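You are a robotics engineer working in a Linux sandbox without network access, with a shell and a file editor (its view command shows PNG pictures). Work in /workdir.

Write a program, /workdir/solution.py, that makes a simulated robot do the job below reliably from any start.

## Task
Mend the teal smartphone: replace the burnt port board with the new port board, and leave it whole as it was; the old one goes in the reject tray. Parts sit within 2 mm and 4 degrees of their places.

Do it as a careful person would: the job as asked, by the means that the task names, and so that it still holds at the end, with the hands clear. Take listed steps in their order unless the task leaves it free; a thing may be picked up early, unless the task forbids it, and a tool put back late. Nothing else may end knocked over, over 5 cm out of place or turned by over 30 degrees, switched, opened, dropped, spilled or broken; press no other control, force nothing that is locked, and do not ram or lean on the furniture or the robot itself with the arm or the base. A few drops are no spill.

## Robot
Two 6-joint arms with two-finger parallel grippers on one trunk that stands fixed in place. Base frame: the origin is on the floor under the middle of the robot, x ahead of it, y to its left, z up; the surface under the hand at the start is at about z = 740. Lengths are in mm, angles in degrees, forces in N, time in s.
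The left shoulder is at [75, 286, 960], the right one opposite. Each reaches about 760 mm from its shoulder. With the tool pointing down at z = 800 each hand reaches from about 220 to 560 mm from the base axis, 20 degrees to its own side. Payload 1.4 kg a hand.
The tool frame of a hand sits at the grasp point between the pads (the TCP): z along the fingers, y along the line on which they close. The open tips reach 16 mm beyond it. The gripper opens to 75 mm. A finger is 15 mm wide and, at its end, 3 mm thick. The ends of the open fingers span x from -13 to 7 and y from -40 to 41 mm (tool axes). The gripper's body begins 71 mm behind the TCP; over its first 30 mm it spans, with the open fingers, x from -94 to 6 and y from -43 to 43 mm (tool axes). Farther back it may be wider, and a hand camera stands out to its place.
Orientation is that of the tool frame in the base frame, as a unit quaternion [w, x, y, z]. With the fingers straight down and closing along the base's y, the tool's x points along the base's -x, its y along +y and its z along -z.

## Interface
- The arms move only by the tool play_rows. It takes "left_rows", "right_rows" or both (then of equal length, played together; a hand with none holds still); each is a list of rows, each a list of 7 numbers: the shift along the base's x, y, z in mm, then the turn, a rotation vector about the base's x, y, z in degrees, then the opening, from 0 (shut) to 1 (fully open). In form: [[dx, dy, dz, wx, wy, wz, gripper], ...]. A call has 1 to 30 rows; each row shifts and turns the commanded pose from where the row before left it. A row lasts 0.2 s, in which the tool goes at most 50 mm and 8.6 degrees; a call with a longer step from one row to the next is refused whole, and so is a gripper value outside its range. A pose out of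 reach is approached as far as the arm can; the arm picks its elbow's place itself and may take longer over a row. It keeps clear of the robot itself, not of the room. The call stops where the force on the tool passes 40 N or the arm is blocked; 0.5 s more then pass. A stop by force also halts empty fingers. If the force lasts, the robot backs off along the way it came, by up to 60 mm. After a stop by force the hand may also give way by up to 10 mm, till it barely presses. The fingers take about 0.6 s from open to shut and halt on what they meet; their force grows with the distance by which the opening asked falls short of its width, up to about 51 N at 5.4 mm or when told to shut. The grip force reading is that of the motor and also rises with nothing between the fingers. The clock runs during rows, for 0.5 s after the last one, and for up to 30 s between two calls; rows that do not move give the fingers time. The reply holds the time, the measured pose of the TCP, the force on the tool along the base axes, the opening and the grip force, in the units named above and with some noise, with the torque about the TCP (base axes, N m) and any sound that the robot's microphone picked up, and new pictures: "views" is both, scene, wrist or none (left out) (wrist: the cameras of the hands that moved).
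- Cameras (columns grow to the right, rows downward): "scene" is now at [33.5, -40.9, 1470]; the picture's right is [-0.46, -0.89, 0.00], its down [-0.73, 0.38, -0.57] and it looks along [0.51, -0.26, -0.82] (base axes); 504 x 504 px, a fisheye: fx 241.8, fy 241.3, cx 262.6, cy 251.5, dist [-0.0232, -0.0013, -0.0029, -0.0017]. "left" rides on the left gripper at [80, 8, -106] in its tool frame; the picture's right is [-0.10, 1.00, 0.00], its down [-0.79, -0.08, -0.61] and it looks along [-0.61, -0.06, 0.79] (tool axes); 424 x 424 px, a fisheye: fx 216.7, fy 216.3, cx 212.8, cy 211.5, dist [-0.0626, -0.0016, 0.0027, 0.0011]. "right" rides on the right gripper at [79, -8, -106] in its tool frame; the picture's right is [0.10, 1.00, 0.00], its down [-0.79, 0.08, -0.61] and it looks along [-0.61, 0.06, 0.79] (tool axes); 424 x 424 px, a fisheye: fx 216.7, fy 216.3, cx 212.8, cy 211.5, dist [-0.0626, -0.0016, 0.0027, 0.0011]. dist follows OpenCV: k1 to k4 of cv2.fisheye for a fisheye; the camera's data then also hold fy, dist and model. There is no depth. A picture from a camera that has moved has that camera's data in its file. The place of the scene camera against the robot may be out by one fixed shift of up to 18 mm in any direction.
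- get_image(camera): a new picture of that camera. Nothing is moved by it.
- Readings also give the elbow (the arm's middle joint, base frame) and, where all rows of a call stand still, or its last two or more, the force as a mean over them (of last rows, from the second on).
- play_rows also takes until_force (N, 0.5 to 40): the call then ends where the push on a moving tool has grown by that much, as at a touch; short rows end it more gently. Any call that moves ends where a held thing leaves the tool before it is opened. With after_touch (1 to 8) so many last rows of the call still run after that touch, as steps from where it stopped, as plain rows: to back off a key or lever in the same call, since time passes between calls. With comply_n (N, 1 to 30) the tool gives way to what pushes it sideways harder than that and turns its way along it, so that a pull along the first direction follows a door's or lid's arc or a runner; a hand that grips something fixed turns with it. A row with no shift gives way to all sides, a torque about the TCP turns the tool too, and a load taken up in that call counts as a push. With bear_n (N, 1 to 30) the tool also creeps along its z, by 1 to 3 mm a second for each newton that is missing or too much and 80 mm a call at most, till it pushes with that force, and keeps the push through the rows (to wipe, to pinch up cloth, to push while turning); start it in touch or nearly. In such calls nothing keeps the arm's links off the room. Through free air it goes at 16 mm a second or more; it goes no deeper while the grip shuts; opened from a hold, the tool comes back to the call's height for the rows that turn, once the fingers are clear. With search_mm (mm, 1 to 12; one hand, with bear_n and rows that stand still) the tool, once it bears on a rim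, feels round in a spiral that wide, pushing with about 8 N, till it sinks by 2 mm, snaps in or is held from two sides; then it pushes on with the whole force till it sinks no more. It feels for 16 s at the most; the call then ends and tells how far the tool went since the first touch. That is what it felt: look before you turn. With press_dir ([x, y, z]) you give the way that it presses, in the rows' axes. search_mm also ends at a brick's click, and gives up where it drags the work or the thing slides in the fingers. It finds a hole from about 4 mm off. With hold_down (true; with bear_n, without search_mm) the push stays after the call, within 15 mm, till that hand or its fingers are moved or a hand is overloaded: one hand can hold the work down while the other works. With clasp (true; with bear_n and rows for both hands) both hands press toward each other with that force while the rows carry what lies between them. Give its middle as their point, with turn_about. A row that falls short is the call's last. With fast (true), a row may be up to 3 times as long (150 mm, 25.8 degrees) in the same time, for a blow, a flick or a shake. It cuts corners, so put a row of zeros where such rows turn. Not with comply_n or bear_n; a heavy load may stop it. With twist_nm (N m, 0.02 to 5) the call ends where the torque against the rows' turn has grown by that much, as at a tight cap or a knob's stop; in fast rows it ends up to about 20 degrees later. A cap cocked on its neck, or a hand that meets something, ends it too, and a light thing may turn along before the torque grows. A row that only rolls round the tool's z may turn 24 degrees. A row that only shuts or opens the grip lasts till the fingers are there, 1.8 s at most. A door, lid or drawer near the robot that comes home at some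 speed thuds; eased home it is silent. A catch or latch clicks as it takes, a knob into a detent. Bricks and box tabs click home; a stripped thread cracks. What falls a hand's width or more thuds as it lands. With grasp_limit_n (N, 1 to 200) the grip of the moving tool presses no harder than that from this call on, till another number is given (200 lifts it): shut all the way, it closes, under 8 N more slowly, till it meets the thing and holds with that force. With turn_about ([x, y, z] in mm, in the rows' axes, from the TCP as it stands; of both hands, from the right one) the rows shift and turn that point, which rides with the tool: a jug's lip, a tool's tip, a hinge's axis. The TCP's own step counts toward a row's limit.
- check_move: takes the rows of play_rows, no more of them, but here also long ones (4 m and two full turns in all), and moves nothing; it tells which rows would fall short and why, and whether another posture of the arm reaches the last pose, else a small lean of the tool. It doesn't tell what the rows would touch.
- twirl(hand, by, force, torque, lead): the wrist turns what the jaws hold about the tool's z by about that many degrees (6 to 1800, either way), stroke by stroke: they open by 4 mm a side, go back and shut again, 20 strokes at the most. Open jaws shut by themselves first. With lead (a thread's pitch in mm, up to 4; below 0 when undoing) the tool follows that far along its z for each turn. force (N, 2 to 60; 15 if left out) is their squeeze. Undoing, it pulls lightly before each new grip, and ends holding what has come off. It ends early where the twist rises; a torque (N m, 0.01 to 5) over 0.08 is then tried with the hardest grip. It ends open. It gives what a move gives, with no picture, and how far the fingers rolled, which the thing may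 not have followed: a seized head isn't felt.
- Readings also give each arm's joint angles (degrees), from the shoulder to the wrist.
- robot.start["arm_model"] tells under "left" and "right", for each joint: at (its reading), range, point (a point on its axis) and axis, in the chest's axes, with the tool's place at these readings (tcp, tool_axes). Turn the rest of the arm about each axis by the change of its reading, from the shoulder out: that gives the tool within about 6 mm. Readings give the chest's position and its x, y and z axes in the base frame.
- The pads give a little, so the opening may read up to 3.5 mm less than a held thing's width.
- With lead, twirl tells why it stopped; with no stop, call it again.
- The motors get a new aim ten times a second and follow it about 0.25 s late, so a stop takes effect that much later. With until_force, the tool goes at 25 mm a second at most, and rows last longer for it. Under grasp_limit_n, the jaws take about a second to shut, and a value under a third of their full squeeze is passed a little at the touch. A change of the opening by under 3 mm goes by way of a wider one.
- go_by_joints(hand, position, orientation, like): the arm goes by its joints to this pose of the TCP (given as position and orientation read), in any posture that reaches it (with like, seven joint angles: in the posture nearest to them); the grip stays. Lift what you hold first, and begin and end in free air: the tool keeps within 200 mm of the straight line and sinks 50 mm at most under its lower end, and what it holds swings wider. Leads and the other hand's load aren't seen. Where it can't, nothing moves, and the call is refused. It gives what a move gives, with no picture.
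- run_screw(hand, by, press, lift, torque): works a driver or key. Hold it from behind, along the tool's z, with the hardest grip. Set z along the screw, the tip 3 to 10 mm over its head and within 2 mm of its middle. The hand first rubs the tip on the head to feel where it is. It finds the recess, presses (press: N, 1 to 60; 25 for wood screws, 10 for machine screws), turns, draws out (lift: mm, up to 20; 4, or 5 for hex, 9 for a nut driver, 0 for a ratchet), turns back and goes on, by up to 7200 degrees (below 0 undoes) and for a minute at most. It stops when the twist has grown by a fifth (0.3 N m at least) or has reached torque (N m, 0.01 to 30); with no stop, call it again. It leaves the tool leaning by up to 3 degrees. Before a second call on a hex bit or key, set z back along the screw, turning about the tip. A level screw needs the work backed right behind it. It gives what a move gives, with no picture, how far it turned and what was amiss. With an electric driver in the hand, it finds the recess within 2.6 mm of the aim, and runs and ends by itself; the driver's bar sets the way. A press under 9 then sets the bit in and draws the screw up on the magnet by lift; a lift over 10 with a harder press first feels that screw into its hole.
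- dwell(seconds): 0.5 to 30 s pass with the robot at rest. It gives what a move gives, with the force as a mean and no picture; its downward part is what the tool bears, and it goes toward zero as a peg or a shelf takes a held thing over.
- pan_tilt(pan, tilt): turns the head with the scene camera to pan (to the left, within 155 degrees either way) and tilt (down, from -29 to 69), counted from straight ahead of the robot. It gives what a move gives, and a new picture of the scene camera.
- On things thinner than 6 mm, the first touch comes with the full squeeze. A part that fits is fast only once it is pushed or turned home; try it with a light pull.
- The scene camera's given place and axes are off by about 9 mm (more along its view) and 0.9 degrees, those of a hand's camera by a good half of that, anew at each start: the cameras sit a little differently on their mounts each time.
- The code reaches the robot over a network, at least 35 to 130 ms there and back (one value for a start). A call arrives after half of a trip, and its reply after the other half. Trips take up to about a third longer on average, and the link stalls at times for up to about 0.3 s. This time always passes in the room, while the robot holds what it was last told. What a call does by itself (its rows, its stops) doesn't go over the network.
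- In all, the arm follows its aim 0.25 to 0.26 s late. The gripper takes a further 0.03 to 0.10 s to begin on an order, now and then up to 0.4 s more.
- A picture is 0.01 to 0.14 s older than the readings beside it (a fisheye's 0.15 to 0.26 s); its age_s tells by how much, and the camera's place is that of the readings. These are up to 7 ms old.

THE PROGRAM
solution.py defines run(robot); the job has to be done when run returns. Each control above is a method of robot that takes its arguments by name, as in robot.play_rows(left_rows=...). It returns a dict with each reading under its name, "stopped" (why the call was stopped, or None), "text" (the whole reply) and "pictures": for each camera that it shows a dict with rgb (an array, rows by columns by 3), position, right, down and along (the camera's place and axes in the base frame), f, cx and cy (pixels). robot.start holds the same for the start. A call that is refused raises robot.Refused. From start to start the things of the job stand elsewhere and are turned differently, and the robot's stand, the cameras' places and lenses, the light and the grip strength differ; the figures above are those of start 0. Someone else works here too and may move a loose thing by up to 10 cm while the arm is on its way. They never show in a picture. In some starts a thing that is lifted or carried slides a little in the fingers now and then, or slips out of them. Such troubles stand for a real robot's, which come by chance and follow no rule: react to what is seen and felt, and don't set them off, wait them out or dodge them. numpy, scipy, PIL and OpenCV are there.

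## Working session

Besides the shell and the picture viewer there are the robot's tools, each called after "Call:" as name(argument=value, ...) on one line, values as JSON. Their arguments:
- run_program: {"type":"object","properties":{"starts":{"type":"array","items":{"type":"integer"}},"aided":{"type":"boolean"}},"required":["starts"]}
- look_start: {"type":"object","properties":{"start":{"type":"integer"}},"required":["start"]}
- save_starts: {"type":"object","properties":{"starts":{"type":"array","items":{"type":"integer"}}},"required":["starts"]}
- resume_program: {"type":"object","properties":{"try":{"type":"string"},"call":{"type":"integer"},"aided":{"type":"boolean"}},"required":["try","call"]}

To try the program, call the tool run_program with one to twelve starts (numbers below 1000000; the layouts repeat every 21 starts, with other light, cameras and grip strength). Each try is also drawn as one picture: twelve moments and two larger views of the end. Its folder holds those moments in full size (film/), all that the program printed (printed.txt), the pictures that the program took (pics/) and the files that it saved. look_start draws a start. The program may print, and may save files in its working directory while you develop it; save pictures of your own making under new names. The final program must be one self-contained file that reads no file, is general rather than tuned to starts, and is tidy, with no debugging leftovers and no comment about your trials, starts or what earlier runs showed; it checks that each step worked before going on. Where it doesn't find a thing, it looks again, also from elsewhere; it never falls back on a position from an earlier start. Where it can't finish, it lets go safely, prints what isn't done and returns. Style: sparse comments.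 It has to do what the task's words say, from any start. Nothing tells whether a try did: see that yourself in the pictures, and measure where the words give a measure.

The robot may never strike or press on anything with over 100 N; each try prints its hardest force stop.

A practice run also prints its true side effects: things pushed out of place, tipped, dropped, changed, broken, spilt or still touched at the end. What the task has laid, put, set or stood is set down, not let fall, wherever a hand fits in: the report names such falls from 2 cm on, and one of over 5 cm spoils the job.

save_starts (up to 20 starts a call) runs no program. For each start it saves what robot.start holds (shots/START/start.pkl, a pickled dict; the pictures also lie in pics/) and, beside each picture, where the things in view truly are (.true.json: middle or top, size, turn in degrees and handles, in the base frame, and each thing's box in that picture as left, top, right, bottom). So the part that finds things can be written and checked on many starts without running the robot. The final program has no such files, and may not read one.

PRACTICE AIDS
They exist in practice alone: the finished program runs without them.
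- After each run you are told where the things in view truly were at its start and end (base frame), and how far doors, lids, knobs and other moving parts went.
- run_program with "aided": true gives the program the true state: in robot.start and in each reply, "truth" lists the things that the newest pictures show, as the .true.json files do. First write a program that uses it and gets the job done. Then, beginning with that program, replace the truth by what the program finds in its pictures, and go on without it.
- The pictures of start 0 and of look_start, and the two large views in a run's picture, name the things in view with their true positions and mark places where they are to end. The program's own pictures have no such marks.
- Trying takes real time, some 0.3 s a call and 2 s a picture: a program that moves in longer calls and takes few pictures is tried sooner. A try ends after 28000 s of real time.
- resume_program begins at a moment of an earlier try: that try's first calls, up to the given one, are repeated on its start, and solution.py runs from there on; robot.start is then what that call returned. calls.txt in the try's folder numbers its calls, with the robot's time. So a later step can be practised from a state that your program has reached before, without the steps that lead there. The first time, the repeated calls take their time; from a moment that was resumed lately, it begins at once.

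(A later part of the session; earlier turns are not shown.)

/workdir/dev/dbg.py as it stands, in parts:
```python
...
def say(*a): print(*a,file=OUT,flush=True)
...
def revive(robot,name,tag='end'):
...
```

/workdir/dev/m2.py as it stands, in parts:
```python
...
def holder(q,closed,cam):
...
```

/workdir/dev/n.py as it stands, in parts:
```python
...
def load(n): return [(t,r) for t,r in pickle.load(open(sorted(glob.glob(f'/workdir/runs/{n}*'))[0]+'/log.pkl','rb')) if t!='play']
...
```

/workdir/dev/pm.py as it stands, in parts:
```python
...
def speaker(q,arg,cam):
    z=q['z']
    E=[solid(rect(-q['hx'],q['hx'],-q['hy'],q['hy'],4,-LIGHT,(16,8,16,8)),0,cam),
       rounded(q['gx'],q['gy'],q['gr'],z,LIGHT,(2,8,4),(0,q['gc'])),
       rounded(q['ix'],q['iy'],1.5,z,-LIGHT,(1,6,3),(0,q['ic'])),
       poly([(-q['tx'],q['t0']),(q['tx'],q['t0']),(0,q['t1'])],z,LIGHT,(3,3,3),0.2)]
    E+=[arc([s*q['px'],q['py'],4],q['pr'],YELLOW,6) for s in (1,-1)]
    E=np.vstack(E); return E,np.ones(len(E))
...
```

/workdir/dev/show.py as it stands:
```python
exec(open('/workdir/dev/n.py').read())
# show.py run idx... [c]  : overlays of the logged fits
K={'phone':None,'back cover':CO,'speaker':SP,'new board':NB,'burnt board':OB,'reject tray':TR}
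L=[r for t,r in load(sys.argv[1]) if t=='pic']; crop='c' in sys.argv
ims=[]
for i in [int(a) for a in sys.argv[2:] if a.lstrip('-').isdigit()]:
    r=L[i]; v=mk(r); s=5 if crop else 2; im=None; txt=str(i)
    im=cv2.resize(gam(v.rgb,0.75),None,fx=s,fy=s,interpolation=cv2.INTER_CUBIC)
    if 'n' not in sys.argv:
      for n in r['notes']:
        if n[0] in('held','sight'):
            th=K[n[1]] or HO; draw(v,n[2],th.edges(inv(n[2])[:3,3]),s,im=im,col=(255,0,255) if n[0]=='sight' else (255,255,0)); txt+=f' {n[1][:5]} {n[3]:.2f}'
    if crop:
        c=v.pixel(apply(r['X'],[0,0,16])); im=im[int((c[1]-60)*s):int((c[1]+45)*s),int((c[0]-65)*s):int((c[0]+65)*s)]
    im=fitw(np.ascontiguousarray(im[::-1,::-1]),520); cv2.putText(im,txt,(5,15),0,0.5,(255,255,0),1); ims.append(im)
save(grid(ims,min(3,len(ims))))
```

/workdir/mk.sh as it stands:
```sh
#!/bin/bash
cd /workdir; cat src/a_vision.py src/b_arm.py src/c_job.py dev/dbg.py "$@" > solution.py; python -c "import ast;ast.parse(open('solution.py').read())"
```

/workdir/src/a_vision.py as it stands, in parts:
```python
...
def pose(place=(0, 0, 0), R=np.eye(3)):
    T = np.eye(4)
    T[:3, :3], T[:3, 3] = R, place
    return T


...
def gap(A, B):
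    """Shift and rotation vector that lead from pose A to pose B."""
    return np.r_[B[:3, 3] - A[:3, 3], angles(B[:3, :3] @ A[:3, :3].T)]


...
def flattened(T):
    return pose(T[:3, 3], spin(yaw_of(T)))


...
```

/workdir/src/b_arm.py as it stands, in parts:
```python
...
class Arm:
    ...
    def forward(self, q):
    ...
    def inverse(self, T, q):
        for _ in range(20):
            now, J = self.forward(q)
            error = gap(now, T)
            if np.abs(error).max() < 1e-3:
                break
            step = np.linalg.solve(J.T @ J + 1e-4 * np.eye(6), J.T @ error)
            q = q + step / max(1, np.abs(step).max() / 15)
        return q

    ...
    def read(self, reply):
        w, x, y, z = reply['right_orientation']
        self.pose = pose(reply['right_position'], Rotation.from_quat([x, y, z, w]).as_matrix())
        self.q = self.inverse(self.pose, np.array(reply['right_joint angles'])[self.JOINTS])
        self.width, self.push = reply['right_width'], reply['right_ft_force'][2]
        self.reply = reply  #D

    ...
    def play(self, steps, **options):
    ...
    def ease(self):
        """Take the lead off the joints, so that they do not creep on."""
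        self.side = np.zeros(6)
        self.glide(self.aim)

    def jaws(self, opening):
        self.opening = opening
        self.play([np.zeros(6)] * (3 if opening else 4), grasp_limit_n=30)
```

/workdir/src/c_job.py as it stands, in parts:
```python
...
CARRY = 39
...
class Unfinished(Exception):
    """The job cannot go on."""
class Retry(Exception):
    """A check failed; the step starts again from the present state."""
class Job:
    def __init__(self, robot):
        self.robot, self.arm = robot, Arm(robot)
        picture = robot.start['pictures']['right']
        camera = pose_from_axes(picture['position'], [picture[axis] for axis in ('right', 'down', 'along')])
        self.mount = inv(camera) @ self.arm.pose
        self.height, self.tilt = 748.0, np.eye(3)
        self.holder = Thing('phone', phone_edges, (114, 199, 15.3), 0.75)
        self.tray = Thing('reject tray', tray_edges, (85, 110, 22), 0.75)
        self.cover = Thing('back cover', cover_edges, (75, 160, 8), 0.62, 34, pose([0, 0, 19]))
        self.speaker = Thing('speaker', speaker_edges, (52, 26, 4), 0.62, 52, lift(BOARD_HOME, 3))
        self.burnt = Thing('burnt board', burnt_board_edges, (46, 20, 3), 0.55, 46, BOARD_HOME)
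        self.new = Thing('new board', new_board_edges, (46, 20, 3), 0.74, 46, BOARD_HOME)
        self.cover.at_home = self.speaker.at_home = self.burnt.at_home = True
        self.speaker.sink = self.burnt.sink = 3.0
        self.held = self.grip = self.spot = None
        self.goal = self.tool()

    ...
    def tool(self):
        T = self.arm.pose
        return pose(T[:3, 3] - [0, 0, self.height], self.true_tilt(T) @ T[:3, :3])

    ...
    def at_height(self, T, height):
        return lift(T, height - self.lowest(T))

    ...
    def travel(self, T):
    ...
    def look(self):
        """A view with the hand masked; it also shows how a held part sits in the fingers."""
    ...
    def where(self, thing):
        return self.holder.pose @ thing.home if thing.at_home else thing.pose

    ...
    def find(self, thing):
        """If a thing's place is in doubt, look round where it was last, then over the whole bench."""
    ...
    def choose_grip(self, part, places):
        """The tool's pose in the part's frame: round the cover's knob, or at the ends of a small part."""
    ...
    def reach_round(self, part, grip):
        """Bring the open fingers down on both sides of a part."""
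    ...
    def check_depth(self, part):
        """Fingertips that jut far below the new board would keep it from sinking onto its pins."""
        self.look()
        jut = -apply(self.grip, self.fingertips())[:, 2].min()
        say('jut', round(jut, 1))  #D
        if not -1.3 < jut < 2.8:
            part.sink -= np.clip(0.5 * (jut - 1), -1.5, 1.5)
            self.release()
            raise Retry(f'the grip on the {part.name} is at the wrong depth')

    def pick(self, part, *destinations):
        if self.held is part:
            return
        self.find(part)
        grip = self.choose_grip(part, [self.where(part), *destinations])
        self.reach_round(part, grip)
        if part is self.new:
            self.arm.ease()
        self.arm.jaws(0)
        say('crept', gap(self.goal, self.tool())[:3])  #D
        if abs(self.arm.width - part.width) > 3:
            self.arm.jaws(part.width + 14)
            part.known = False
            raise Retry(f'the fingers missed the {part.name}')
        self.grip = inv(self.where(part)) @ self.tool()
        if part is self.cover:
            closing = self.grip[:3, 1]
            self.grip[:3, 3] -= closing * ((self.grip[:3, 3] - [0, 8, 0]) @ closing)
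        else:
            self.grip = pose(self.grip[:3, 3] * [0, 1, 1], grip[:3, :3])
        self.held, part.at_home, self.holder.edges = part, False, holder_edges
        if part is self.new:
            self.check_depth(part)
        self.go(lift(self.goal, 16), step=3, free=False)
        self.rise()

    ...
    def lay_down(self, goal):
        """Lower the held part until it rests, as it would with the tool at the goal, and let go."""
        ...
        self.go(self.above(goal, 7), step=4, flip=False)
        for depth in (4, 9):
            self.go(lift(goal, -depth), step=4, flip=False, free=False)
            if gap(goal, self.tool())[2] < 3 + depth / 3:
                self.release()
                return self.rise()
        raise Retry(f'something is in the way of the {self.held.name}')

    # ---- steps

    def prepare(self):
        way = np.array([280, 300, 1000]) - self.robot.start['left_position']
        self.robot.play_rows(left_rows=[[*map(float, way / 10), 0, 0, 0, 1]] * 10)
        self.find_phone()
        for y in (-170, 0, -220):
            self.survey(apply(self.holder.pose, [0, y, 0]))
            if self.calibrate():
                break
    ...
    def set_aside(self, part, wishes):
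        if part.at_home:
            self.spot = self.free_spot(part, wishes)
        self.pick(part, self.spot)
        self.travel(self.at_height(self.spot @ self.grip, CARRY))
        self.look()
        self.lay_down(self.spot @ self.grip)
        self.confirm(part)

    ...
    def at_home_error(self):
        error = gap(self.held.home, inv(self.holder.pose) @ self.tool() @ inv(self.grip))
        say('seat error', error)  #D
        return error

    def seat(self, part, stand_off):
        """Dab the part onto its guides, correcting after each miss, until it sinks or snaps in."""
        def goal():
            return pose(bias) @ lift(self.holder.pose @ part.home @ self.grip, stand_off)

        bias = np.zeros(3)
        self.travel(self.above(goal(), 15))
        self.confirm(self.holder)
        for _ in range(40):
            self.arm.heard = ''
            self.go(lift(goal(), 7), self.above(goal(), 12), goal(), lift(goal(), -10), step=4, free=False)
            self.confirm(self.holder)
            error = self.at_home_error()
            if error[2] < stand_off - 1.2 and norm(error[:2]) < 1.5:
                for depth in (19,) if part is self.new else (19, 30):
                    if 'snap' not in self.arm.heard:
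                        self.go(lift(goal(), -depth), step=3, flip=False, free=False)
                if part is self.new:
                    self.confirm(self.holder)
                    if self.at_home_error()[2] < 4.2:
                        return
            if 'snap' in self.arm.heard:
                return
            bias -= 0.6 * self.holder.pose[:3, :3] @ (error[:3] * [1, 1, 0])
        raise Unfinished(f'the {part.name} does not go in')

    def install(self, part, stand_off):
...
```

```bash
cd /workdir && python dev/show.py 027_start44 18 20 21 23 27 28 && sed -n '/STEP put the burnt/,/STEP fit the new/p' runs/027_start44/out.txt | cut -c1-130 | tail -28; sed -n '/look 28/,$p' runs/027_start44/out.txt | grep search; grep -n "" runs/027_start44/calls.txt | sed -n '82,92p' | cut -c1-220
```

```text
easiest 34.0 30.75
go [496. 147.  66.] [-1.8  2.1  3.4  0.1  0.1  0.2] 0.6 45.4 89.8
look 15
  held burnt board 0.49 0.65 [ 0.5 -3.5  2.9 -5.7  0.7 -1.2]
  sight reject tray 0.97 [ 2.1 -1.3  1.7 -0.6 -0.1  0.4] [491.8 142.6   0.7]
easiest 34.8 34.75
go [503. 142.  50.] [ 0.1 -0.1 -3.5 -0.   0.1 -0. ] -1.4 45.4 91.7
go [501. 145.  39.] [ 2.2 -0.   6.7  0.4 -0.2  0.2] 0.5 45.4 93.0
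go [499. 146.  28.] [ 4.1  0.9 13.9  1.2 -1.   0.3] 2.8 45.4 94.4
go [499. 146.  23.] [ 4.7  2.4 17.9  1.6 -1.4  0.3] 1.1 45.4 95.6
RETRY something is in the way of the burnt board
easiest 34.8 34.75
go [499. 146.  67.] [ 1.1 -3.4 -9.9 -0.4  0.4  0.3] -2.4 45.4 98.2
go [499. 146.  67.] [ 2.7 -0.1 -0.3 -0.1  0.   0.3] -2.8 45.4 99.1
go [499. 146.  67.] [ 1.3  1.4 -0.1  0.   0.1  0.5] -1.6 45.4 100.3
look 16
  held burnt board 0.67 0.69 [-0.  -0.1  0.   0.   0.   0. ]
  sight reject tray 0.98 [ 0.8  0.8  0.4 -0.5 -0.1 -0.2] [492.6 143.4   1.1]
easiest 34.8 34.75
go [504. 143.  51.] [-4.7 -0.2  1.  -0.1 -0.1  0.1] 0.9 45.4 102.0
go [502. 146.  40.] [-2.4 -3.2 -3.1 -0.7  0.5  0.1] 0.9 45.4 103.3
go [500. 147.  29.] [ 3.   3.   5.9  0.3 -0.4  0. ] 1.2 45.4 104.7
go [500. 147.  69.] [ 2.5  0.3 -1.3 -0.1 -0.1  0.1] -1.6 56.3 108.2
look 17
  sight reject tray 0.97 [ 0.4 -0.8  0.1 -0.7 -0.1 -0.1] [492.9 142.6   1.2]
olive 687
KEEP put the burnt board in the tray 108.2
STEP fit the new board
  search new board 0.64 [421.1  98.4   3.5] 0.0
  search new board 0.68 [423.3  97.1  -0.3] 0.8
  search new board 0.52 [421.2 100.3   2.7] 0.5
  search new board 0.62 [423.1  98.1  -0.8] 0.8
  search new board 0.6 [420.1  97.3   7. ] 1.0
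  search new board 0.65 [423.9  98.    1.7] 1.1
  search new board 0.59 [423.4  96.7   0.4] 0.9
  search new board 0.27 [471.9 -86.7   7.7] -85.8
  search new board 0.32 [ 371.7 -218.     4.1] -0.8
82:82 113.4 s get_image
83:83 115.0 s play_rows
84:84 116.4 s play_rows
85:85 116.4 s get_image
86:86 117.6 s play_rows
87:87 118.8 s play_rows
88:88 119.7 s play_rows
89:89 122.6 s play_rows
90:90 125.0 s play_rows
91:91 126.8 s play_rows
92:92 128.1 s play_rows
```

View /workdir/tmp/a.png

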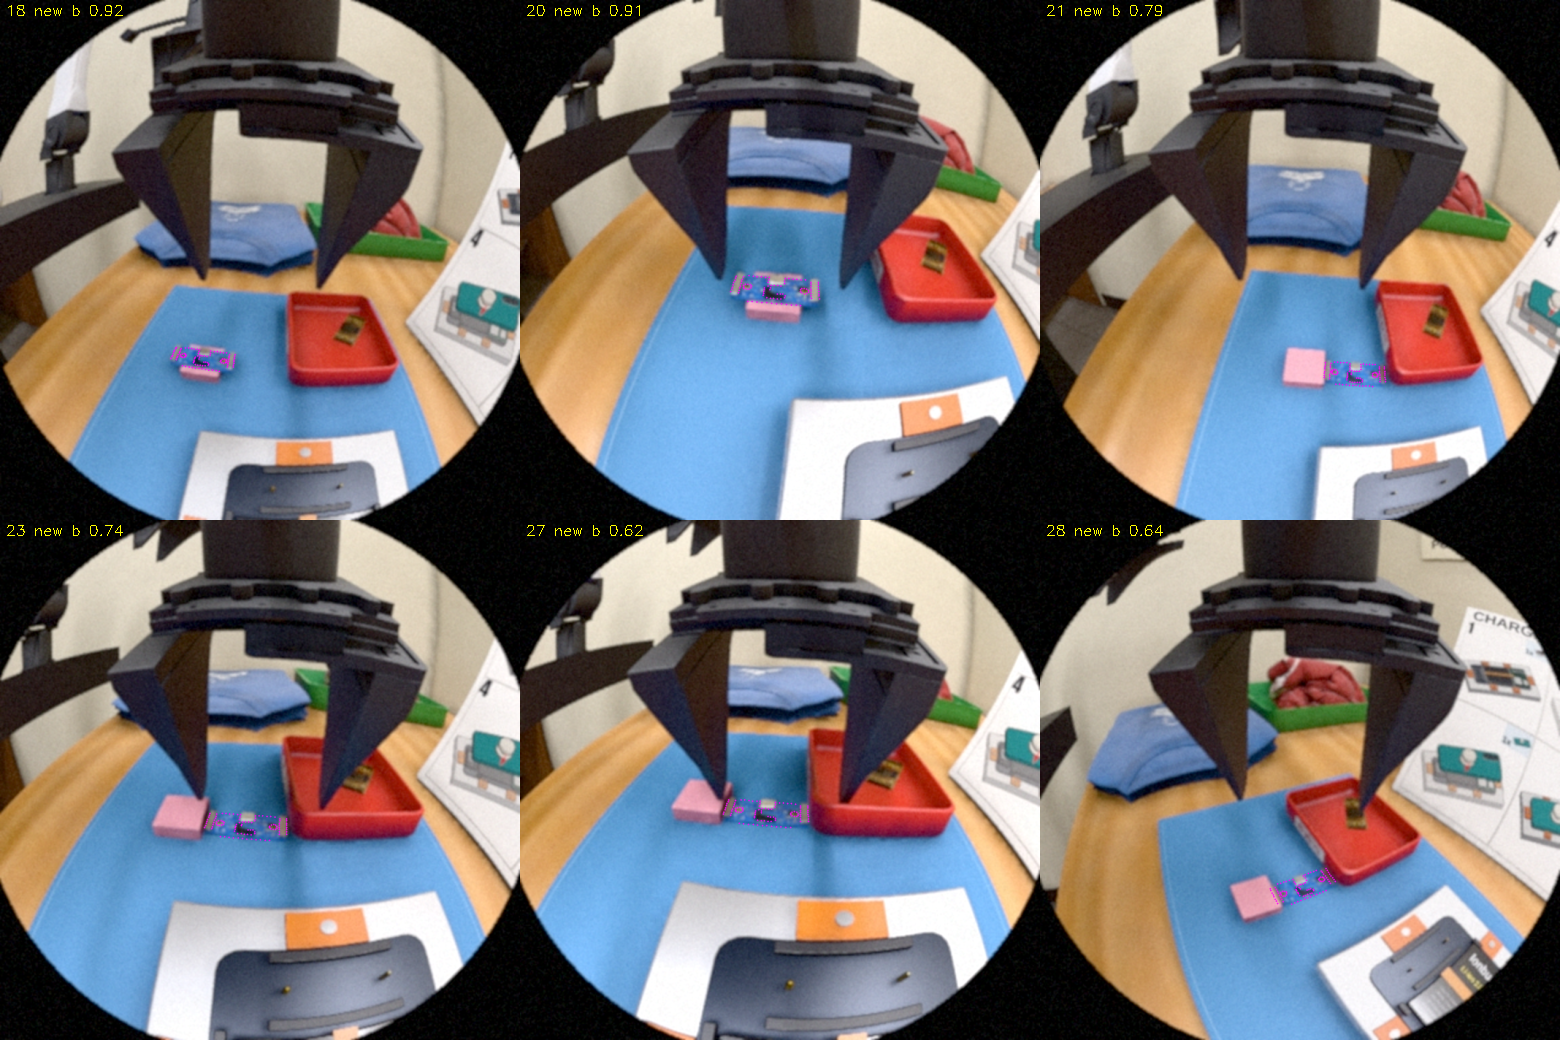

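```bash
cd /workdir && python - <<'P'
import glob,re
for d in sorted(glob.glob('runs/02[2-7]_start*')):
    L=open(d+'/out.txt').read().split('\n'); on=False; out=[]
    for i,l in enumerate(L):
        if l.startswith('STEP'): on='new' in l
        if on and l.startswith('crept'):
            j=[x for x in L[i:i+5] if x.startswith(('jut','RETRY'))]
            f=lambda s:' '.join(re.sub(r'[\[\]]',' ',s).split()[1:4])
            out.append('miss %s crept %s %s'%(f(L[i-1]),f(l),j[0][:12] if j else ''))
    print(d[5:].replace('start',''),' || '.join(out[:2]))
P
```

```text
022_0 
022_1 
022_14 
022_3 
022_4 
022_5 
022_6 
022_8 
023_21 
023_22 
023_23 
023_25 
023_27 
023_28 
023_30 
023_31 
023_32 
023_33 
023_34 
023_36 
024_0 miss 0.2 -0.1 -0.4 crept -0.2 -1.7 -0.4 jut 2.9 || miss -3. -1.2 -3.6 crept -0.5 -0.6 0.6 jut 0.9
024_1 miss -1.1 0.3 0.8 crept 0.2 0.8 0.7 jut -1.1 || miss -2.6 -1.3 -3. crept -0.4 -0.4 -2.3 jut 3.8
024_14 miss -0. -0.1 1.2 crept 0.6 0.5 2.5 jut -0.1
024_2 miss 0.2 0.2 0.7 crept 0.8 0. -0.6 jut 1.4
024_3 miss -0.1 0.5 1.3 crept 0.7 0.5 1.6 jut 0.2 || miss 0.6 -0.1 1.1 crept 0.4 -0.7 1.1 jut 0.5
024_5 
024_7 miss 0. -0.9 -0.3 crept 0.1 -0.5 -0.2 jut 0.9 || miss -1.6 -1.7 0.7 crept 4.8 0.4 2.5 jut 3.3
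024_8 miss -0.9 0. -0.9 crept -0.3 -0.6 -0.4 jut 1.5
025_0 miss -0.7 -0.5 -0.3 crept 0.4 -0.3 1.4 jut -0.7
025_10 miss 0.4 -0.3 0.8 crept 0.3 -0.5 1.3 jut 0.5
025_12 miss 0.3 0.5 1.9 crept 0.1 0.3 4.1 jut -3.7 || miss -0.4 0.7 -0.9 crept 0.1 -0.1 -0.4 jut 5.0
025_16 miss -1.8 -0.4 -0.7 crept 0.6 1.2 0.8 jut 1.1 || miss -1.4 -2.5 -2.4 crept 0.6 -0.2 0.2 jut 2.3
025_2 miss 0. 0. 0.3 crept 0.7 -0.3 0.3 jut 0.2
025_5 miss -0. -0.1 2. crept 0.2 -0.6 3.2 jut -2.5 || miss -0.4 0.9 0. crept -1.2 -0.5 -1.2 jut 4.7
025_7 miss -3.3 -2.5 -2.1 crept -0.6 -0.3 -0. jut 1.3 || miss 0.1 -1.1 -0.5 crept 5.5 0.8 -0.9 jut 1.8
025_9 
026_1 miss 0.8 -0.1 -2. crept 0.8 -0.5 -2.5 jut 4.7 || miss 0.4 -0.8 0.4 crept 0.1 -1.4 0.5 jut -2.1
026_10 miss -0.2 -1. -0.3 crept 0.1 -1. -0.2 jut 1.2 || miss 0.3 0. 1.5 crept 0.1 -0.7 2. jut -0.2
026_15 miss -0.8 -0.9 -1.3 crept 1.1 -0.3 0.5 jut 2.1
026_3 
026_8 miss -0.4 -0.5 -0.2 crept 0.2 -1.3 0.2 jut -0.0
026_9 miss -0.4 -0.6 1.1 crept 0.1 -0.8 0.5 jut 0.3
027_37 miss 0.3 0.2 0.3 crept 0.5 -0.6 -1.2 jut 2.3
027_38 miss -2.1 -1.3 -1.3 crept -0.3 -0.9 -1. jut 2.2
027_39 miss -1.3 -0.9 -1.8 crept 0.7 -0.9 0.5 jut -0.6
027_40 miss -0.6 -0.5 -0.8 crept 1.1 0.1 0.5 jut 0.2
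027_43 miss 1. -0.6 -0.1 crept 2.1 -0.9 -0.2 jut 1.0
027_44 miss -1. -1.9 -1.2 crept 4.8 2.6 10.1 RETRY the fi
027_45 miss 0.6 -1.5 -0.2 crept -0.1 -2.2 0.7 jut 0.9
027_46 miss 0.6 0.6 -0.4 crept 1. 0.1 2.5 jut 1.6
027_47 miss 0.1 -1.6 -1.1 crept 0.2 -1.6 -0.6 jut 1.6
027_48 miss 0.1 -0.1 -0.3 crept 0.6 -0.3 -0.1 jut 1.1
027_49 miss -0.6 -0.3 -0.4 crept -0.4 -0.2 -0.5 jut 1.5
027_50 miss -0.3 0.1 -0.6 crept 0.5 -1.3 0.1 jut 1.2
```

```bash
cd /workdir && cat > dev/p1.py <<'P'
def run(robot):
    L=pickle.load(open('/workdir/runs/027_start44/log.pkl','rb'))
    s=robot.start
    def rep(tag,r): print(tag,round(r['clock'],1),np.round(r['right_position'],1),r['right_width'],np.round(r['right_ft_force'],1),r['right_joint angles'])
    rep('start',s)
    for i in range(4):
        rep('wait',robot.play_rows(right_rows=[[0,0,0,0,0,0,0.8]]))
    for w in (0.72,0.66,0.6,0.5,0):
        rep('close %.2f'%w,robot.play_rows(right_rows=[[0,0,0,0,0,0,w]]*2,grasp_limit_n=30))
P
./mk.sh dev/p1.py; head -c 600 runs/027_start44/calls.txt
```

```text
1 2.6 s play_rows
2 2.6 s get_image
3 7.2 s play_rows
4 11.3 s play_rows
5 11.3 s get_image
6 12.9 s play_rows
7 13.0 s get_image
8 14.3 s play_rows
9 14.4 s get_image
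10 17.0 s play_rows
11 17.1 s get_image
12 19.8 s play_rows
13 19.8 s get_image
14 22.2 s play_rows
15 22.3 s get_image
16 24.1 s play_rows
17 25.5 s play_rows
18 25.6 s get_image
19 27.0 s play_rows
20 28.2 s play_rows
21 30.7 s play_rows
22 32.7 s play_rows
23 33.6 s play_rows
24 36.2 s play_rows
25 36.3 s get_image
26 37.9 s play_rows
27 39.2 s play_rows
28 40.6 s play_rows
29 42.0 s play_rows
30 43.9 s play_rows
31 44.0 s ge
```

Call:
resume_program(try="027_start44", call=88)

```text
start 44: the program ran to its end; ended at 130 s after 9 calls; force stops 0; side effects: none; picture: runs/028_start44/film.png
truly, at the start (base frame, mm): new port board middle [385.0, 100.0, 759.0], turned -90.0 degrees; back cover middle [455.0, -65.0, 782.0], turned -90.0 degrees; scrap top [490.0, 140.0, 752.0], turned -90.0 degrees; phone holder middle [455.0, -65.0, 761.0], turned -90.0 degrees; blue job board middle [435.0, -65.0, 772.0], turned -90.0 degrees; reject tray middle [490.0, 140.0, 759.0], turned -90.0 degrees; folded blue t-shirt middle [351.0, 449.0, 769.0], turned -179.0 degrees; folded blue t-shirt middle [355.0, 443.0, 749.0], turned 179.0 degrees; phone repair leaflet middle [710.0, -15.0, 873.0], turned -82.0 degrees
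truly, at the end (base frame, mm): new port board middle [376.0, 100.0, 759.0], turned -89.0 degrees; back cover middle [458.0, -264.0, 762.0], turned -90.0 degrees; burnt port board middle [509.0, 156.0, 754.0], turned -31.0 degrees; scrap top [490.0, 140.0, 752.0], turned -90.0 degrees; reject tray middle [490.0, 140.0, 759.0], turned -90.0 degrees; blue job board middle [435.0, -65.0, 772.0], turned -90.0 degrees; phone holder middle [455.0, -65.0, 761.0], turned -90.0 degrees; folded blue t-shirt middle [351.0, 449.0, 769.0], turned -179.0 degrees; folded blue t-shirt middle [355.0, 443.0, 749.0], turned 179.0 degrees; phone repair leaflet middle [710.0, -15.0, 873.0], turned -82.0 degrees
start 119.7 [386.1 100.4 780.8] 60.5 [-3.6 -3.8  0. ] [50.5, 63.8, 0.0, 51.6, 53.8, 79.2, -40.1]
wait 120.5 [386.1 100.5 780.8] 60.5 [-3.8 -3.6  0.3] [50.5, 63.8, 0.0, 51.6, 53.8, 79.2, -40.1]
wait 121.2 [386.1 100.5 780.9] 60.5 [-1.6 -3.7 -0.9] [50.5, 63.8, 0.0, 51.6, 53.8, 79.2, -40.1]
wait 122.0 [386.1 100.5 780.9] 60.5 [-1.3 -3.7  0.3] [50.5, 63.8, 0.0, 51.6, 53.8, 79.2, -40.1]
wait 122.8 [386.1 100.6 780.9] 60.5 [-3.1 -3.7 -1.4] [50.5, 63.8, 0.0, 51.6, 53.8, 79.2, -40.1]
close 0.72 124.2 [386.9 100.4 781.1] 54.4 [-1.7 -2.5 -0.8] [50.4, 63.8, 0.0, 51.6, 53.7, 79.3, -40.3]
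close 0.66 125.2 [386.6 100.8 781.3] 49.3 [-0.5 -1.2  0.6] [50.5, 63.8, 0.0, 51.6, 53.7, 79.4, -40.2]
close 0.60 126.6 [386.9 100.2 781.3] 45.4 [0.3 0.5 0.1] [50.4, 63.8, 0.0, 51.6, 53.7, 79.3, -40.3]
close 0.50 127.6 [387.  100.1 781.3] 37.4 [-0.7 -0.1  0.2] [50.4, 63.8, 0.0, 51.6, 53.7, 79.3, -40.3]
close 0.00 129.7 [386.8 100.  781.7] 0.0 [-2.5 -2.6  0.1] [50.4, 63.7, 0.0, 51.7, 53.8, 79.1, -40.2]
```

```bash
cd /workdir && grep -n "108.2" runs/027_start44/calls.txt; cat > dev/p1.py <<'P'
def run(robot):
    J=revive(robot,'027_start44','put the burnt board in the tray'); A=J.arm; A.read(robot.start)
    print('height',J.height)
    def st(tag): print(tag,'err',gap(J.goal,J.tool())[:3],'q-aim',np.round((A.q-A.aim_q)*100),'off',np.round(A.offset*100),'side',A.side)
    g=Job.go
    def go(self,*a,**k): g(self,*a,**k); st('go')
    Job.go=go
    J.find(J.new); grip=J.choose_grip(J.new,[J.where(J.new),J.holder.pose@J.new.home]); J.reach_round(J.new,grip)
    print('dz/dq',A.forward(A.q)[1][2])
    A.ease(); st('ease')
    A.play([np.zeros(6)]*8); st('wait')
    A.jaws(0); st('shut'); print(A.width)
P
./mk.sh dev/p1.py
```

```text
77:77 108.2 s play_rows
```

Call:
resume_program(try="027_start44", call=78)

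```text
start 44: the program ran to its end; ended at 124 s after 12 calls; force stops 0; side effects: ph port is still touched; picture: runs/029_start44/film.png
truly, at the start (base frame, mm): new port board middle [385.0, 100.0, 759.0], turned -90.0 degrees; back cover middle [455.0, -65.0, 782.0], turned -90.0 degrees; scrap top [490.0, 140.0, 752.0], turned -90.0 degrees; phone holder middle [455.0, -65.0, 761.0], turned -90.0 degrees; blue job board middle [435.0, -65.0, 772.0], turned -90.0 degrees; reject tray middle [490.0, 140.0, 759.0], turned -90.0 degrees; folded blue t-shirt middle [351.0, 449.0, 769.0], turned -179.0 degrees; folded blue t-shirt middle [355.0, 443.0, 749.0], turned 179.0 degrees; phone repair leaflet middle [710.0, -15.0, 873.0], turned -82.0 degrees
truly, at the end (base frame, mm): new port board middle [385.0, 101.0, 759.0], turned -90.0 degrees; back cover middle [458.0, -264.0, 762.0], turned -90.0 degrees; burnt port board middle [509.0, 156.0, 754.0], turned -31.0 degrees; scrap top [490.0, 140.0, 752.0], turned -90.0 degrees; reject tray middle [490.0, 140.0, 759.0], turned -90.0 degrees; blue job board middle [435.0, -65.0, 772.0], turned -90.0 degrees; phone holder middle [455.0, -65.0, 761.0], turned -90.0 degrees; folded blue t-shirt middle [351.0, 449.0, 769.0], turned -179.0 degrees; folded blue t-shirt middle [355.0, 443.0, 749.0], turned 179.0 degrees; phone repair leaflet middle [710.0, -15.0, 873.0], turned -82.0 degrees
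height 749.4892190153355
go err [-1.7  2.1  0.8] q-aim [ 36.   6. -30.  16.  34.  77.] off [ 19. -25. -39.  20.   8.  16.] side [-1.  -1.   1.  -0.1 -1.   1. ]
go err [-2.7  2.3  2.1] q-aim [ 36. -69.  89. -61.  -2.  40.] off [-10. -11. -30.   5.   5. -13.] side [ 1.  1. -1.  1.  1.  1.]
go err [2.3 1.  2.5] q-aim [-20. -19. -15. -19. -27. -20.] off [  6. -28.  44. -33.  25.  -2.] side [ 1.  1.  1. -1.  1.  1.]
go err [ 0.7 -0.7 -0.9] q-aim [ -6.  10.   3. -10.  18.  17.] off [ 14. -31.  34. -21.  27.   6.] side [ 1.  1.  1. -1.  1.  1.]
go err [ 1.2 -0.2  1. ] q-aim [ -6.   2. -25.  12.  23.  32.] off [ 22. -41.  70. -47.  26.   4.] side [ 1.  1.  1. -1.  1.  1.]
go err [-0.4  0.5 -0.7] q-aim [  9.  -6.  30. -38.  11.  24.] off [ 22. -41.  70. -47.  26.   4.] side [ 1.  1.  1. -1.  1.  1.]
dz/dq [ 0.  -8.6 -4.5 -0.2 -0.1  0. ]
ease err [-1.  -0.8 -0.7] q-aim [ 8. -1. 19.  4. 20. 26.] off [ 22. -41.  70. -47.  26.   4.] side [0. 0. 0. 0. 0. 0.]
wait err [-0.9 -0.7 -0.5] q-aim [ 8.  2.  8. 12. 20. 26.] off [ 22. -41.  70. -47.  26.   4.] side [0. 0. 0. 0. 0. 0.]
shut err [ 0.3  0.4 -0.7] q-aim [  3. -10.  38. -51.  10.   2.] off [ 22. -41.  70. -47.  26.   4.] side [0. 0. 0. 0. 0. 0.]
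45.4
```

```bash
cd /workdir && python - <<'P'
def sub(path, a, b):
    s=open(path).read(); assert s.count(a)==1, (path, a, s.count(a)); open(path,'w').write(s.replace(a,b))
A,B,C='src/a_vision.py','src/b_arm.py','src/c_job.py'
sub(B,'''        """Take the lead off the joints, so that they do not creep on."""
        self.side = np.zeros(6)
''','''        """Halve the lead on the joints, so that they do not creep on."""
        self.side = self.side / 2
''')
sub(B,"[np.zeros(6)] * (3 if opening else 4), grasp","[np.zeros(6)] * 3, grasp")
sub(C,"        self.speaker.sink = self.burnt.sink = 3.0\n","        self.speaker.sink, self.burnt.sink, self.new.sink = 3.0, 3.0, 0.5\n")
sub(C,'''            self.arm.ease()
        self.arm.jaws(0)
''','''            self.arm.ease()
            say('eased', gap(self.goal, self.tool())[:3])  #D
            if gap(grip, inv(part.pose) @ self.tool())[2] > 2 - min(part.sink, 0):
                raise Retry(f'the fingers are too high for the {part.name}')
        self.arm.jaws(part.width - 8)
''')
sub(C,"if not -1.3 < jut < 2.8:","if not -1.3 < jut < 3.6:")
sub(C,"0.5 * (jut - 1), -1.5","0.5 * (jut - 1.5), -1.5")
sub(C,'''    # ---- steps
''','''    def put_at(self, place):
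        self.travel(self.at_height(place @ self.grip, CARRY))
        self.look()
        self.lay_down(place @ self.grip)

    # ---- steps
''')
sub(C,'''        self.travel(self.at_height(self.spot @ self.grip, CARRY))
        self.look()
        self.lay_down(self.spot @ self.grip)
''','''        self.put_at(self.spot)
''')
sub(C,"        bias = np.zeros(3)\n","        bias, slack = np.zeros(3), 4.2\n")
sub(C,"for _ in range(40):","for _ in range(20):")
sub(C,'''                    if self.at_home_error()[2] < 4.2:
                        return
''','''                    if self.at_home_error()[2] < slack:
                        return
                    slack += 0.4
''')
sub(C,'''        raise Unfinished(f'the {part.name} does not go in')
''','''        self.put_at(flattened(part.pose))
        raise Retry(f'the {part.name} does not go in')
''')
P
./mk.sh src/d_run.py && echo ok
```

```text
ok
```

Call:
run_program(starts=[37,44,51,52,53,54,55,56,57,58])

```text
start 37: the program ran to its end; ended at 195 s after 136 calls; force stops 0; side effects: none; picture: runs/030_start37/film.png
truly, at the start (base frame, mm): new port board middle [435.0, 0.0, 759.0], turned -90.0 degrees; back cover middle [505.0, -165.0, 782.0], turned -90.0 degrees; scrap top [540.0, 40.0, 752.0], turned -90.0 degrees; phone holder middle [505.0, -165.0, 761.0], turned -90.0 degrees; blue job board middle [485.0, -165.0, 772.0], turned -90.0 degrees; reject tray middle [540.0, 40.0, 759.0], turned -90.0 degrees; folded blue t-shirt middle [401.0, 349.0, 769.0], turned -179.0 degrees; folded blue t-shirt middle [405.0, 343.0, 749.0], turned 179.0 degrees; phone repair leaflet middle [748.0, -42.0, 873.0], turned -98.0 degrees
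truly, at the end (base frame, mm): new port board middle [505.0, -101.0, 769.0], turned -90.0 degrees; back cover middle [505.0, -165.0, 782.0], turned -90.0 degrees; burnt port board middle [551.0, 46.0, 754.0], turned -32.0 degrees; scrap top [540.0, 40.0, 752.0], turned -90.0 degrees; phone holder middle [505.0, -165.0, 761.0], turned -90.0 degrees; blue job board middle [485.0, -165.0, 772.0], turned -90.0 degrees; reject tray middle [540.0, 40.0, 759.0], turned -90.0 degrees; folded blue t-shirt middle [401.0, 349.0, 769.0], turned -179.0 degrees; folded blue t-shirt middle [405.0, 343.0, 749.0], turned 179.0 degrees; phone repair leaflet middle [748.0, -42.0, 873.0], turned -98.0 degrees
The phone is mended.

start 44: the program ran to its end; ended at 181 s after 132 calls; force stops 0; side effects: none; picture: runs/030_start44/film.png
truly, at the start (base frame, mm): new port board middle [385.0, 100.0, 759.0], turned -90.0 degrees; back cover middle [455.0, -65.0, 782.0], turned -90.0 degrees; scrap top [490.0, 140.0, 752.0], turned -90.0 degrees; phone holder middle [455.0, -65.0, 761.0], turned -90.0 degrees; blue job board middle [435.0, -65.0, 772.0], turned -90.0 degrees; reject tray middle [490.0, 140.0, 759.0], turned -90.0 degrees; folded blue t-shirt middle [351.0, 449.0, 769.0], turned -179.0 degrees; folded blue t-shirt middle [355.0, 443.0, 749.0], turned 179.0 degrees; phone repair leaflet middle [710.0, -15.0, 873.0], turned -82.0 degrees
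truly, at the end (base frame, mm): new port board middle [455.0, -1.0, 769.0], turned -90.0 degrees; back cover middle [455.0, -65.0, 782.0], turned -90.0 degrees; burnt port board middle [505.0, 147.0, 754.0], turned -35.0 degrees; scrap top [490.0, 140.0, 752.0], turned -90.0 degrees; phone holder middle [455.0, -65.0, 761.0], turned -90.0 degrees; blue job board middle [435.0, -65.0, 772.0], turned -90.0 degrees; reject tray middle [490.0, 140.0, 759.0], turned -90.0 degrees; folded blue t-shirt middle [351.0, 449.0, 769.0], turned -179.0 degrees; phone repair leaflet middle [710.0, -15.0, 873.0], turned -82.0 degrees; folded blue t-shirt middle [355.0, 443.0, 749.0], turned 179.0 degrees; blue t-shirt middle [562.0, -495.0, 796.0], its own corners (two of the hem, then the upper outer ends) [[499.0, -554.0, 745.0], [547.0, -548.0, 745.0], [681.0, -499.0, 745.0], [563.0, -589.0, 745.0]], the middle of its top edge [629.0, -490.0, 815.0], 11% lying open
The phone is mended.

start 51: the program ran to its end; ended at 193 s after 136 calls; force stops 0; side effects: none; picture: runs/030_start51/film.png
truly, at the start (base frame, mm): new port board middle [335.0, 100.0, 759.0], turned -90.0 degrees; back cover middle [405.0, -65.0, 782.0], turned -90.0 degrees; scrap top [440.0, 140.0, 752.0], turned -90.0 degrees; phone holder middle [405.0, -65.0, 761.0], turned -90.0 degrees; reject tray middle [440.0, 140.0, 759.0], turned -90.0 degrees; blue job board middle [385.0, -65.0, 772.0], turned -90.0 degrees; folded blue t-shirt middle [301.0, 449.0, 769.0], turned -179.0 degrees; folded blue t-shirt middle [305.0, 443.0, 749.0], turned 179.0 degrees; phone repair leaflet middle [699.0, -11.0, 873.0], turned -88.0 degrees; blue t-shirt middle [512.0, -495.0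, 796.0], its own corners (two of the hem, then the upper outer ends) [[449.0, -555.0, 745.0], [497.0, -548.0, 745.0], [631.0, -500.0, 745.0], [512.0, -590.0, 745.0]], the middle of its top edge [579.0, -490.0, 815.0], 11% lying open
truly, at the end (base frame, mm): new port board middle [405.0, -2.0, 769.0], turned -91.0 degrees; back cover middle [405.0, -65.0, 782.0], turned -90.0 degrees; burnt port board middle [451.0, 150.0, 754.0], turned -33.0 degrees; scrap top [440.0, 140.0, 752.0], turned -90.0 degrees; phone holder middle [405.0, -65.0, 761.0], turned -90.0 degrees; blue job board middle [385.0, -65.0, 772.0], turned -90.0 degrees; reject tray middle [440.0, 140.0, 759.0], turned -90.0 degrees; folded blue t-shirt middle [301.0, 449.0, 769.0], turned -179.0 degrees; folded blue t-shirt middle [305.0, 443.0, 749.0], turned 179.0 degrees; phone repair leaflet middle [699.0, -11.0, 873.0], turned -88.0 degrees; red t-shirt middle [600.0, 499.0, 788.0], its own corners (two of the hem, then the upper outer ends) [[714.0, 450.0, 746.0], [594.0, 456.0, 746.0], [616.0, 407.0, 746.0], [697.0, 537.0, 777.0]], the middle of its top edge [652.0, 514.0, 824.0], 12% lying open; blue t-shirt middle [512.0, -495.0, 796.0], its own corners (two of the hem, then the upper outer ends) [[449.0, -555.0, 745.0], [497.0, -548.0, 745.0], [631.0, -500.0, 745.0], [512.0, -590.0, 745.0]], the middle of its top edge [579.0, -490.0, 815.0], 11% lying open
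The phone is mended.

start 52: the program ran to its end; ended at 193 s after 137 calls; force stops 0; side effects: none; picture: runs/030_start52/film.png
truly, at the start (base frame, mm): new port board middle [335.0, -50.0, 759.0], turned -90.0 degrees; back cover middle [405.0, -215.0, 782.0], turned -90.0 degrees; scrap top [440.0, -10.0, 752.0], turned -90.0 degrees; phone holder middle [405.0, -215.0, 761.0], turned -90.0 degrees; blue job board middle [385.0, -215.0, 772.0], turned -90.0 degrees; reject tray middle [440.0, -10.0, 759.0], turned -90.0 degrees; folded blue t-shirt middle [301.0, 299.0, 769.0], turned -179.0 degrees; folded blue t-shirt middle [305.0, 293.0, 749.0], turned 179.0 degrees; phone repair leaflet middle [681.0, -141.0, 873.0], turned -103.0 degrees
truly, at the end (base frame, mm): new port board middle [405.0, -151.0, 769.0], turned -90.0 degrees; back cover middle [405.0, -215.0, 782.0], turned -90.0 degrees; burnt port board middle [441.0, -16.0, 754.0], turned -88.0 degrees; scrap top [440.0, -10.0, 752.0], turned -90.0 degrees; phone holder middle [405.0, -215.0, 761.0], turned -90.0 degrees; blue job board middle [385.0, -215.0, 772.0], turned -90.0 degrees; folded blue t-shirt middle [301.0, 299.0, 769.0], turned -179.0 degrees; folded blue t-shirt middle [305.0, 293.0, 749.0], turned 179.0 degrees; reject tray middle [440.0, -10.0, 759.0], turned -90.0 degrees; phone repair leaflet middle [681.0, -141.0, 873.0], turned -103.0 degrees; red t-shirt middle [600.0, 349.0, 788.0], its own corners (two of the hem, then the upper outer ends) [[714.0, 300.0, 746.0], [594.0, 306.0, 746.0], [616.0, 257.0, 746.0], [697.0, 387.0, 777.0]], the middle of its top edge [652.0, 364.0, 824.0], 12% lying open; wash tub middle [602.0, 358.0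, 762.0], turned 90.0 degrees
The phone is mended.

start 53: the program ran to its end; ended at 193 s after 139 calls; force stops 0; side effects: none; picture: runs/030_start53/film.png
truly, at the start (base frame, mm): new port board middle [385.0, 100.0, 759.0], turned -90.0 degrees; back cover middle [455.0, -65.0, 782.0], turned -90.0 degrees; scrap top [490.0, 140.0, 752.0], turned -90.0 degrees; phone holder middle [455.0, -65.0, 761.0], turned -90.0 degrees; blue job board middle [435.0, -65.0, 772.0], turned -90.0 degrees; reject tray middle [490.0, 140.0, 759.0], turned -90.0 degrees; folded blue t-shirt middle [351.0, 449.0, 769.0], turned -179.0 degrees; folded blue t-shirt middle [355.0, 443.0, 749.0], turned 179.0 degrees
truly, at the end (base frame, mm): new port board middle [455.0, -1.0, 769.0], turned -91.0 degrees; back cover middle [455.0, -65.0, 782.0], turned -90.0 degrees; burnt port board middle [507.0, 150.0, 754.0], turned -37.0 degrees; scrap top [490.0, 140.0, 752.0], turned -90.0 degrees; phone holder middle [455.0, -65.0, 761.0], turned -90.0 degrees; blue job board middle [435.0, -65.0, 772.0], turned -90.0 degrees; reject tray middle [490.0, 140.0, 759.0], turned -90.0 degrees; folded blue t-shirt middle [351.0, 449.0, 769.0], turned -179.0 degrees; folded blue t-shirt middle [355.0, 443.0, 749.0], turned 179.0 degrees; phone repair leaflet middle [745.0, 30.0, 873.0], turned -77.0 degrees; blue t-shirt middle [562.0, -495.0, 796.0], its own corners (two of the hem, then the upper outer ends) [[499.0, -555.0, 745.0], [547.0, -548.0, 745.0], [681.0, -500.0, 745.0], [562.0, -590.0, 745.0]], the middle of its top edge [629.0, -490.0, 815.0], 11% lying open
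The phone is mended.

start 54: the program ran to its end; ended at 189 s after 135 calls; force stops 0; side effects: none; picture: runs/030_start54/film.png
truly, at the start (base frame, mm): new port board middle [385.0, 50.0, 759.0], turned -90.0 degrees; back cover middle [455.0, -115.0, 782.0], turned -90.0 degrees; scrap top [490.0, 90.0, 752.0], turned -90.0 degrees; phone holder middle [455.0, -115.0, 761.0], turned -90.0 degrees; blue job board middle [435.0, -115.0, 772.0], turned -90.0 degrees; reject tray middle [490.0, 90.0, 759.0], turned -90.0 degrees; folded blue t-shirt middle [351.0, 399.0, 769.0], turned -179.0 degrees; folded blue t-shirt middle [355.0, 393.0, 749.0], turned 179.0 degrees
truly, at the end (base frame, mm): new port board middle [455.0, -51.0, 769.0], turned -90.0 degrees; back cover middle [455.0, -115.0, 782.0], turned -90.0 degrees; burnt port board middle [504.0, 97.0, 754.0], turned -34.0 degrees; scrap top [490.0, 90.0, 752.0], turned -90.0 degrees; phone holder middle [455.0, -115.0, 761.0], turned -90.0 degrees; blue job board middle [435.0, -115.0, 772.0], turned -90.0 degrees; folded blue t-shirt middle [351.0, 399.0, 769.0], turned -179.0 degrees; reject tray middle [490.0, 90.0, 759.0], turned -90.0 degrees; folded blue t-shirt middle [355.0, 393.0, 749.0], turned 179.0 degrees; phone repair leaflet middle [755.0, -45.0, 873.0], turned -99.0 degrees; blue t-shirt middle [562.0, -545.0, 796.0], its own corners (two of the hem, then the upper outer ends) [[499.0, -604.0, 745.0], [547.0, -598.0, 745.0], [681.0, -549.0, 745.0], [563.0, -639.0, 745.0]], the middle of its top edge [629.0, -540.0, 815.0], 11% lying open
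The phone is mended.

start 55: the program ran to its end; ended at 229 s after 156 calls; force stops 0; side effects: none; picture: runs/030_start55/film.png
truly, at the start (base frame, mm): new port board middle [335.0, 0.0, 759.0], turned -90.0 degrees; back cover middle [405.0, -165.0, 782.0], turned -90.0 degrees; scrap top [440.0, 40.0, 752.0], turned -90.0 degrees; phone holder middle [405.0, -165.0, 761.0], turned -90.0 degrees; blue job board middle [385.0, -165.0, 772.0], turned -90.0 degrees; reject tray middle [440.0, 40.0, 759.0], turned -90.0 degrees; folded blue t-shirt middle [301.0, 349.0, 769.0], turned -179.0 degrees; folded blue t-shirt middle [305.0, 343.0, 749.0], turned 179.0 degrees; phone repair leaflet middle [698.0, -69.0, 873.0], turned -87.0 degrees
truly, at the end (base frame, mm): new port board middle [405.0, -102.0, 769.0], turned -90.0 degrees; back cover middle [405.0, -165.0, 782.0], turned -90.0 degrees; burnt port board middle [450.0, 41.0, 754.0], turned -34.0 degrees; scrap top [440.0, 40.0, 752.0], turned -90.0 degrees; phone holder middle [405.0, -165.0, 761.0], turned -90.0 degrees; blue job board middle [385.0, -165.0, 772.0], turned -90.0 degrees; folded blue t-shirt middle [301.0, 349.0, 769.0], turned -179.0 degrees; folded blue t-shirt middle [305.0, 343.0, 749.0], turned 179.0 degrees; reject tray middle [440.0, 40.0, 759.0], turned -90.0 degrees; phone repair leaflet middle [698.0, -69.0, 873.0], turned -87.0 degrees; red t-shirt middle [600.0, 399.0, 788.0], its own corners (two of the hem, then the upper outer ends) [[714.0, 350.0, 746.0], [594.0, 356.0, 746.0], [616.0, 307.0, 746.0], [697.0, 437.0, 777.0]], the middle of its top edge [652.0, 414.0, 824.0], 12% lying open; wash tub middle [602.0, 408.0, 762.0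], turned 90.0 degrees
The phone is mended.

start 56: the program ran to its end; ended at 198 s after 138 calls; force stops 0; side effects: none; picture: runs/030_start56/film.png
truly, at the start (base frame, mm): new port board middle [335.0, 100.0, 759.0], turned -90.0 degrees; back cover middle [405.0, -65.0, 782.0], turned -90.0 degrees; scrap top [440.0, 140.0, 752.0], turned -90.0 degrees; phone holder middle [405.0, -65.0, 761.0], turned -90.0 degrees; blue job board middle [385.0, -65.0, 772.0], turned -90.0 degrees; reject tray middle [440.0, 140.0, 759.0], turned -90.0 degrees; phone repair leaflet middle [669.0, 63.0, 873.0], turned -77.0 degrees; folded blue t-shirt middle [301.0, 449.0, 769.0], turned -179.0 degrees; folded blue t-shirt middle [305.0, 443.0, 749.0], turned 179.0 degrees
truly, at the end (base frame, mm): new port board middle [405.0, -1.0, 769.0], turned -90.0 degrees; back cover middle [405.0, -65.0, 782.0], turned -90.0 degrees; burnt port board middle [452.0, 144.0, 754.0], turned -31.0 degrees; scrap top [440.0, 140.0, 752.0], turned -90.0 degrees; phone holder middle [405.0, -65.0, 761.0], turned -90.0 degrees; blue job board middle [385.0, -65.0, 772.0], turned -90.0 degrees; reject tray middle [440.0, 140.0, 759.0], turned -90.0 degrees; folded blue t-shirt middle [301.0, 449.0, 769.0], turned -179.0 degrees; folded blue t-shirt middle [305.0, 443.0, 749.0], turned 179.0 degrees; phone repair leaflet middle [669.0, 63.0, 873.0], turned -77.0 degrees; red t-shirt middle [600.0, 499.0, 788.0], its own corners (two of the hem, then the upper outer ends) [[714.0, 450.0, 746.0], [594.0, 456.0, 746.0], [616.0, 407.0, 746.0], [697.0, 537.0, 777.0]], the middle of its top edge [652.0, 514.0, 824.0], 12% lying open; blue t-shirt middle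 [512.0, -495.0, 796.0], its own corners (two of the hem, then the upper outer ends) [[449.0, -555.0, 745.0], [497.0, -548.0, 745.0], [631.0, -500.0, 745.0], [512.0, -590.0, 745.0]], the middle of its top edge [579.0, -490.0, 815.0], 11% lying open
The phone is mended.

start 57: the program ran to its end; ended at 188 s after 134 calls; force stops 0; side effects: none; picture: runs/030_start57/film.png
truly, at the start (base frame, mm): new port board middle [385.0, -50.0, 759.0], turned -90.0 degrees; back cover middle [455.0, -215.0, 782.0], turned -90.0 degrees; scrap top [490.0, -10.0, 752.0], turned -90.0 degrees; phone holder middle [455.0, -215.0, 761.0], turned -90.0 degrees; blue job board middle [435.0, -215.0, 772.0], turned -90.0 degrees; reject tray middle [490.0, -10.0, 759.0], turned -90.0 degrees; folded blue t-shirt middle [351.0, 299.0, 769.0], turned -179.0 degrees; folded blue t-shirt middle [355.0, 293.0, 749.0], turned 179.0 degrees; phone repair leaflet middle [693.0, -183.0, 873.0], turned -87.0 degrees
truly, at the end (base frame, mm): new port board middle [454.0, -152.0, 769.0], turned -89.0 degrees; back cover middle [455.0, -215.0, 782.0], turned -90.0 degrees; burnt port board middle [493.0, -13.0, 754.0], turned -34.0 degrees; scrap top [489.0, -13.0, 752.0], turned -90.0 degrees; phone holder middle [455.0, -215.0, 761.0], turned -90.0 degrees; blue job board middle [435.0, -215.0, 772.0], turned -90.0 degrees; folded blue t-shirt middle [351.0, 299.0, 769.0], turned -179.0 degrees; reject tray middle [489.0, -13.0, 759.0], turned -90.0 degrees; folded blue t-shirt middle [355.0, 293.0, 749.0], turned 179.0 degrees; phone repair leaflet middle [693.0, -183.0, 873.0], turned -87.0 degrees; red t-shirt middle [650.0, 349.0, 788.0],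 its own corners (two of the hem, then the upper outer ends) [[764.0, 300.0, 746.0], [644.0, 306.0, 746.0], [666.0, 257.0, 746.0], [747.0, 387.0, 777.0]], the middle of its top edge [702.0, 364.0, 824.0], 12% lying open
The phone is mended.

start 58: the program ran to its end; ended at 207 s after 146 calls; force stops 0; side effects: none; picture: runs/030_start58/film.png
truly, at the start (base frame, mm): new port board middle [435.0, 0.0, 759.0], turned -90.0 degrees; back cover middle [505.0, -165.0, 782.0], turned -90.0 degrees; scrap top [540.0, 40.0, 752.0], turned -90.0 degrees; blue job board middle [485.0, -165.0, 772.0], turned -90.0 degrees; phone holder middle [505.0, -165.0, 761.0], turned -90.0 degrees; reject tray middle [540.0, 40.0, 759.0], turned -90.0 degrees; folded blue t-shirt middle [401.0, 349.0, 769.0], turned -179.0 degrees; folded blue t-shirt middle [405.0, 343.0, 749.0], turned 179.0 degrees
truly, at the end (base frame, mm): new port board middle [505.0, -101.0, 769.0], turned -91.0 degrees; back cover middle [505.0, -165.0, 782.0], turned -90.0 degrees; burnt port board middle [553.0, 48.0, 754.0], turned -31.0 degrees; scrap top [540.0, 40.0, 752.0], turned -90.0 degrees; phone holder middle [505.0, -165.0, 761.0], turned -90.0 degrees; blue job board middle [485.0, -165.0, 772.0], turned -90.0 degrees; reject tray middle [540.0, 40.0, 759.0], turned -90.0 degrees; folded blue t-shirt middle [401.0, 349.0, 769.0], turned -179.0 degrees; folded blue t-shirt middle [405.0, 343.0, 749.0], turned 179.0 degrees; phone repair leaflet middle [748.0, -42.0, 873.0], turned -98.0 degrees; blue t-shirt middle [612.0, -595.0, 796.0], its own corners (two of the hem, then the upper outer ends) [[549.0, -655.0, 745.0], [597.0, -648.0, 745.0],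 [731.0, -600.0, 745.0], [612.0, -690.0, 745.0]], the middle of its top edge [679.0, -590.0, 815.0], 11% lying open
The phone is mended.
```

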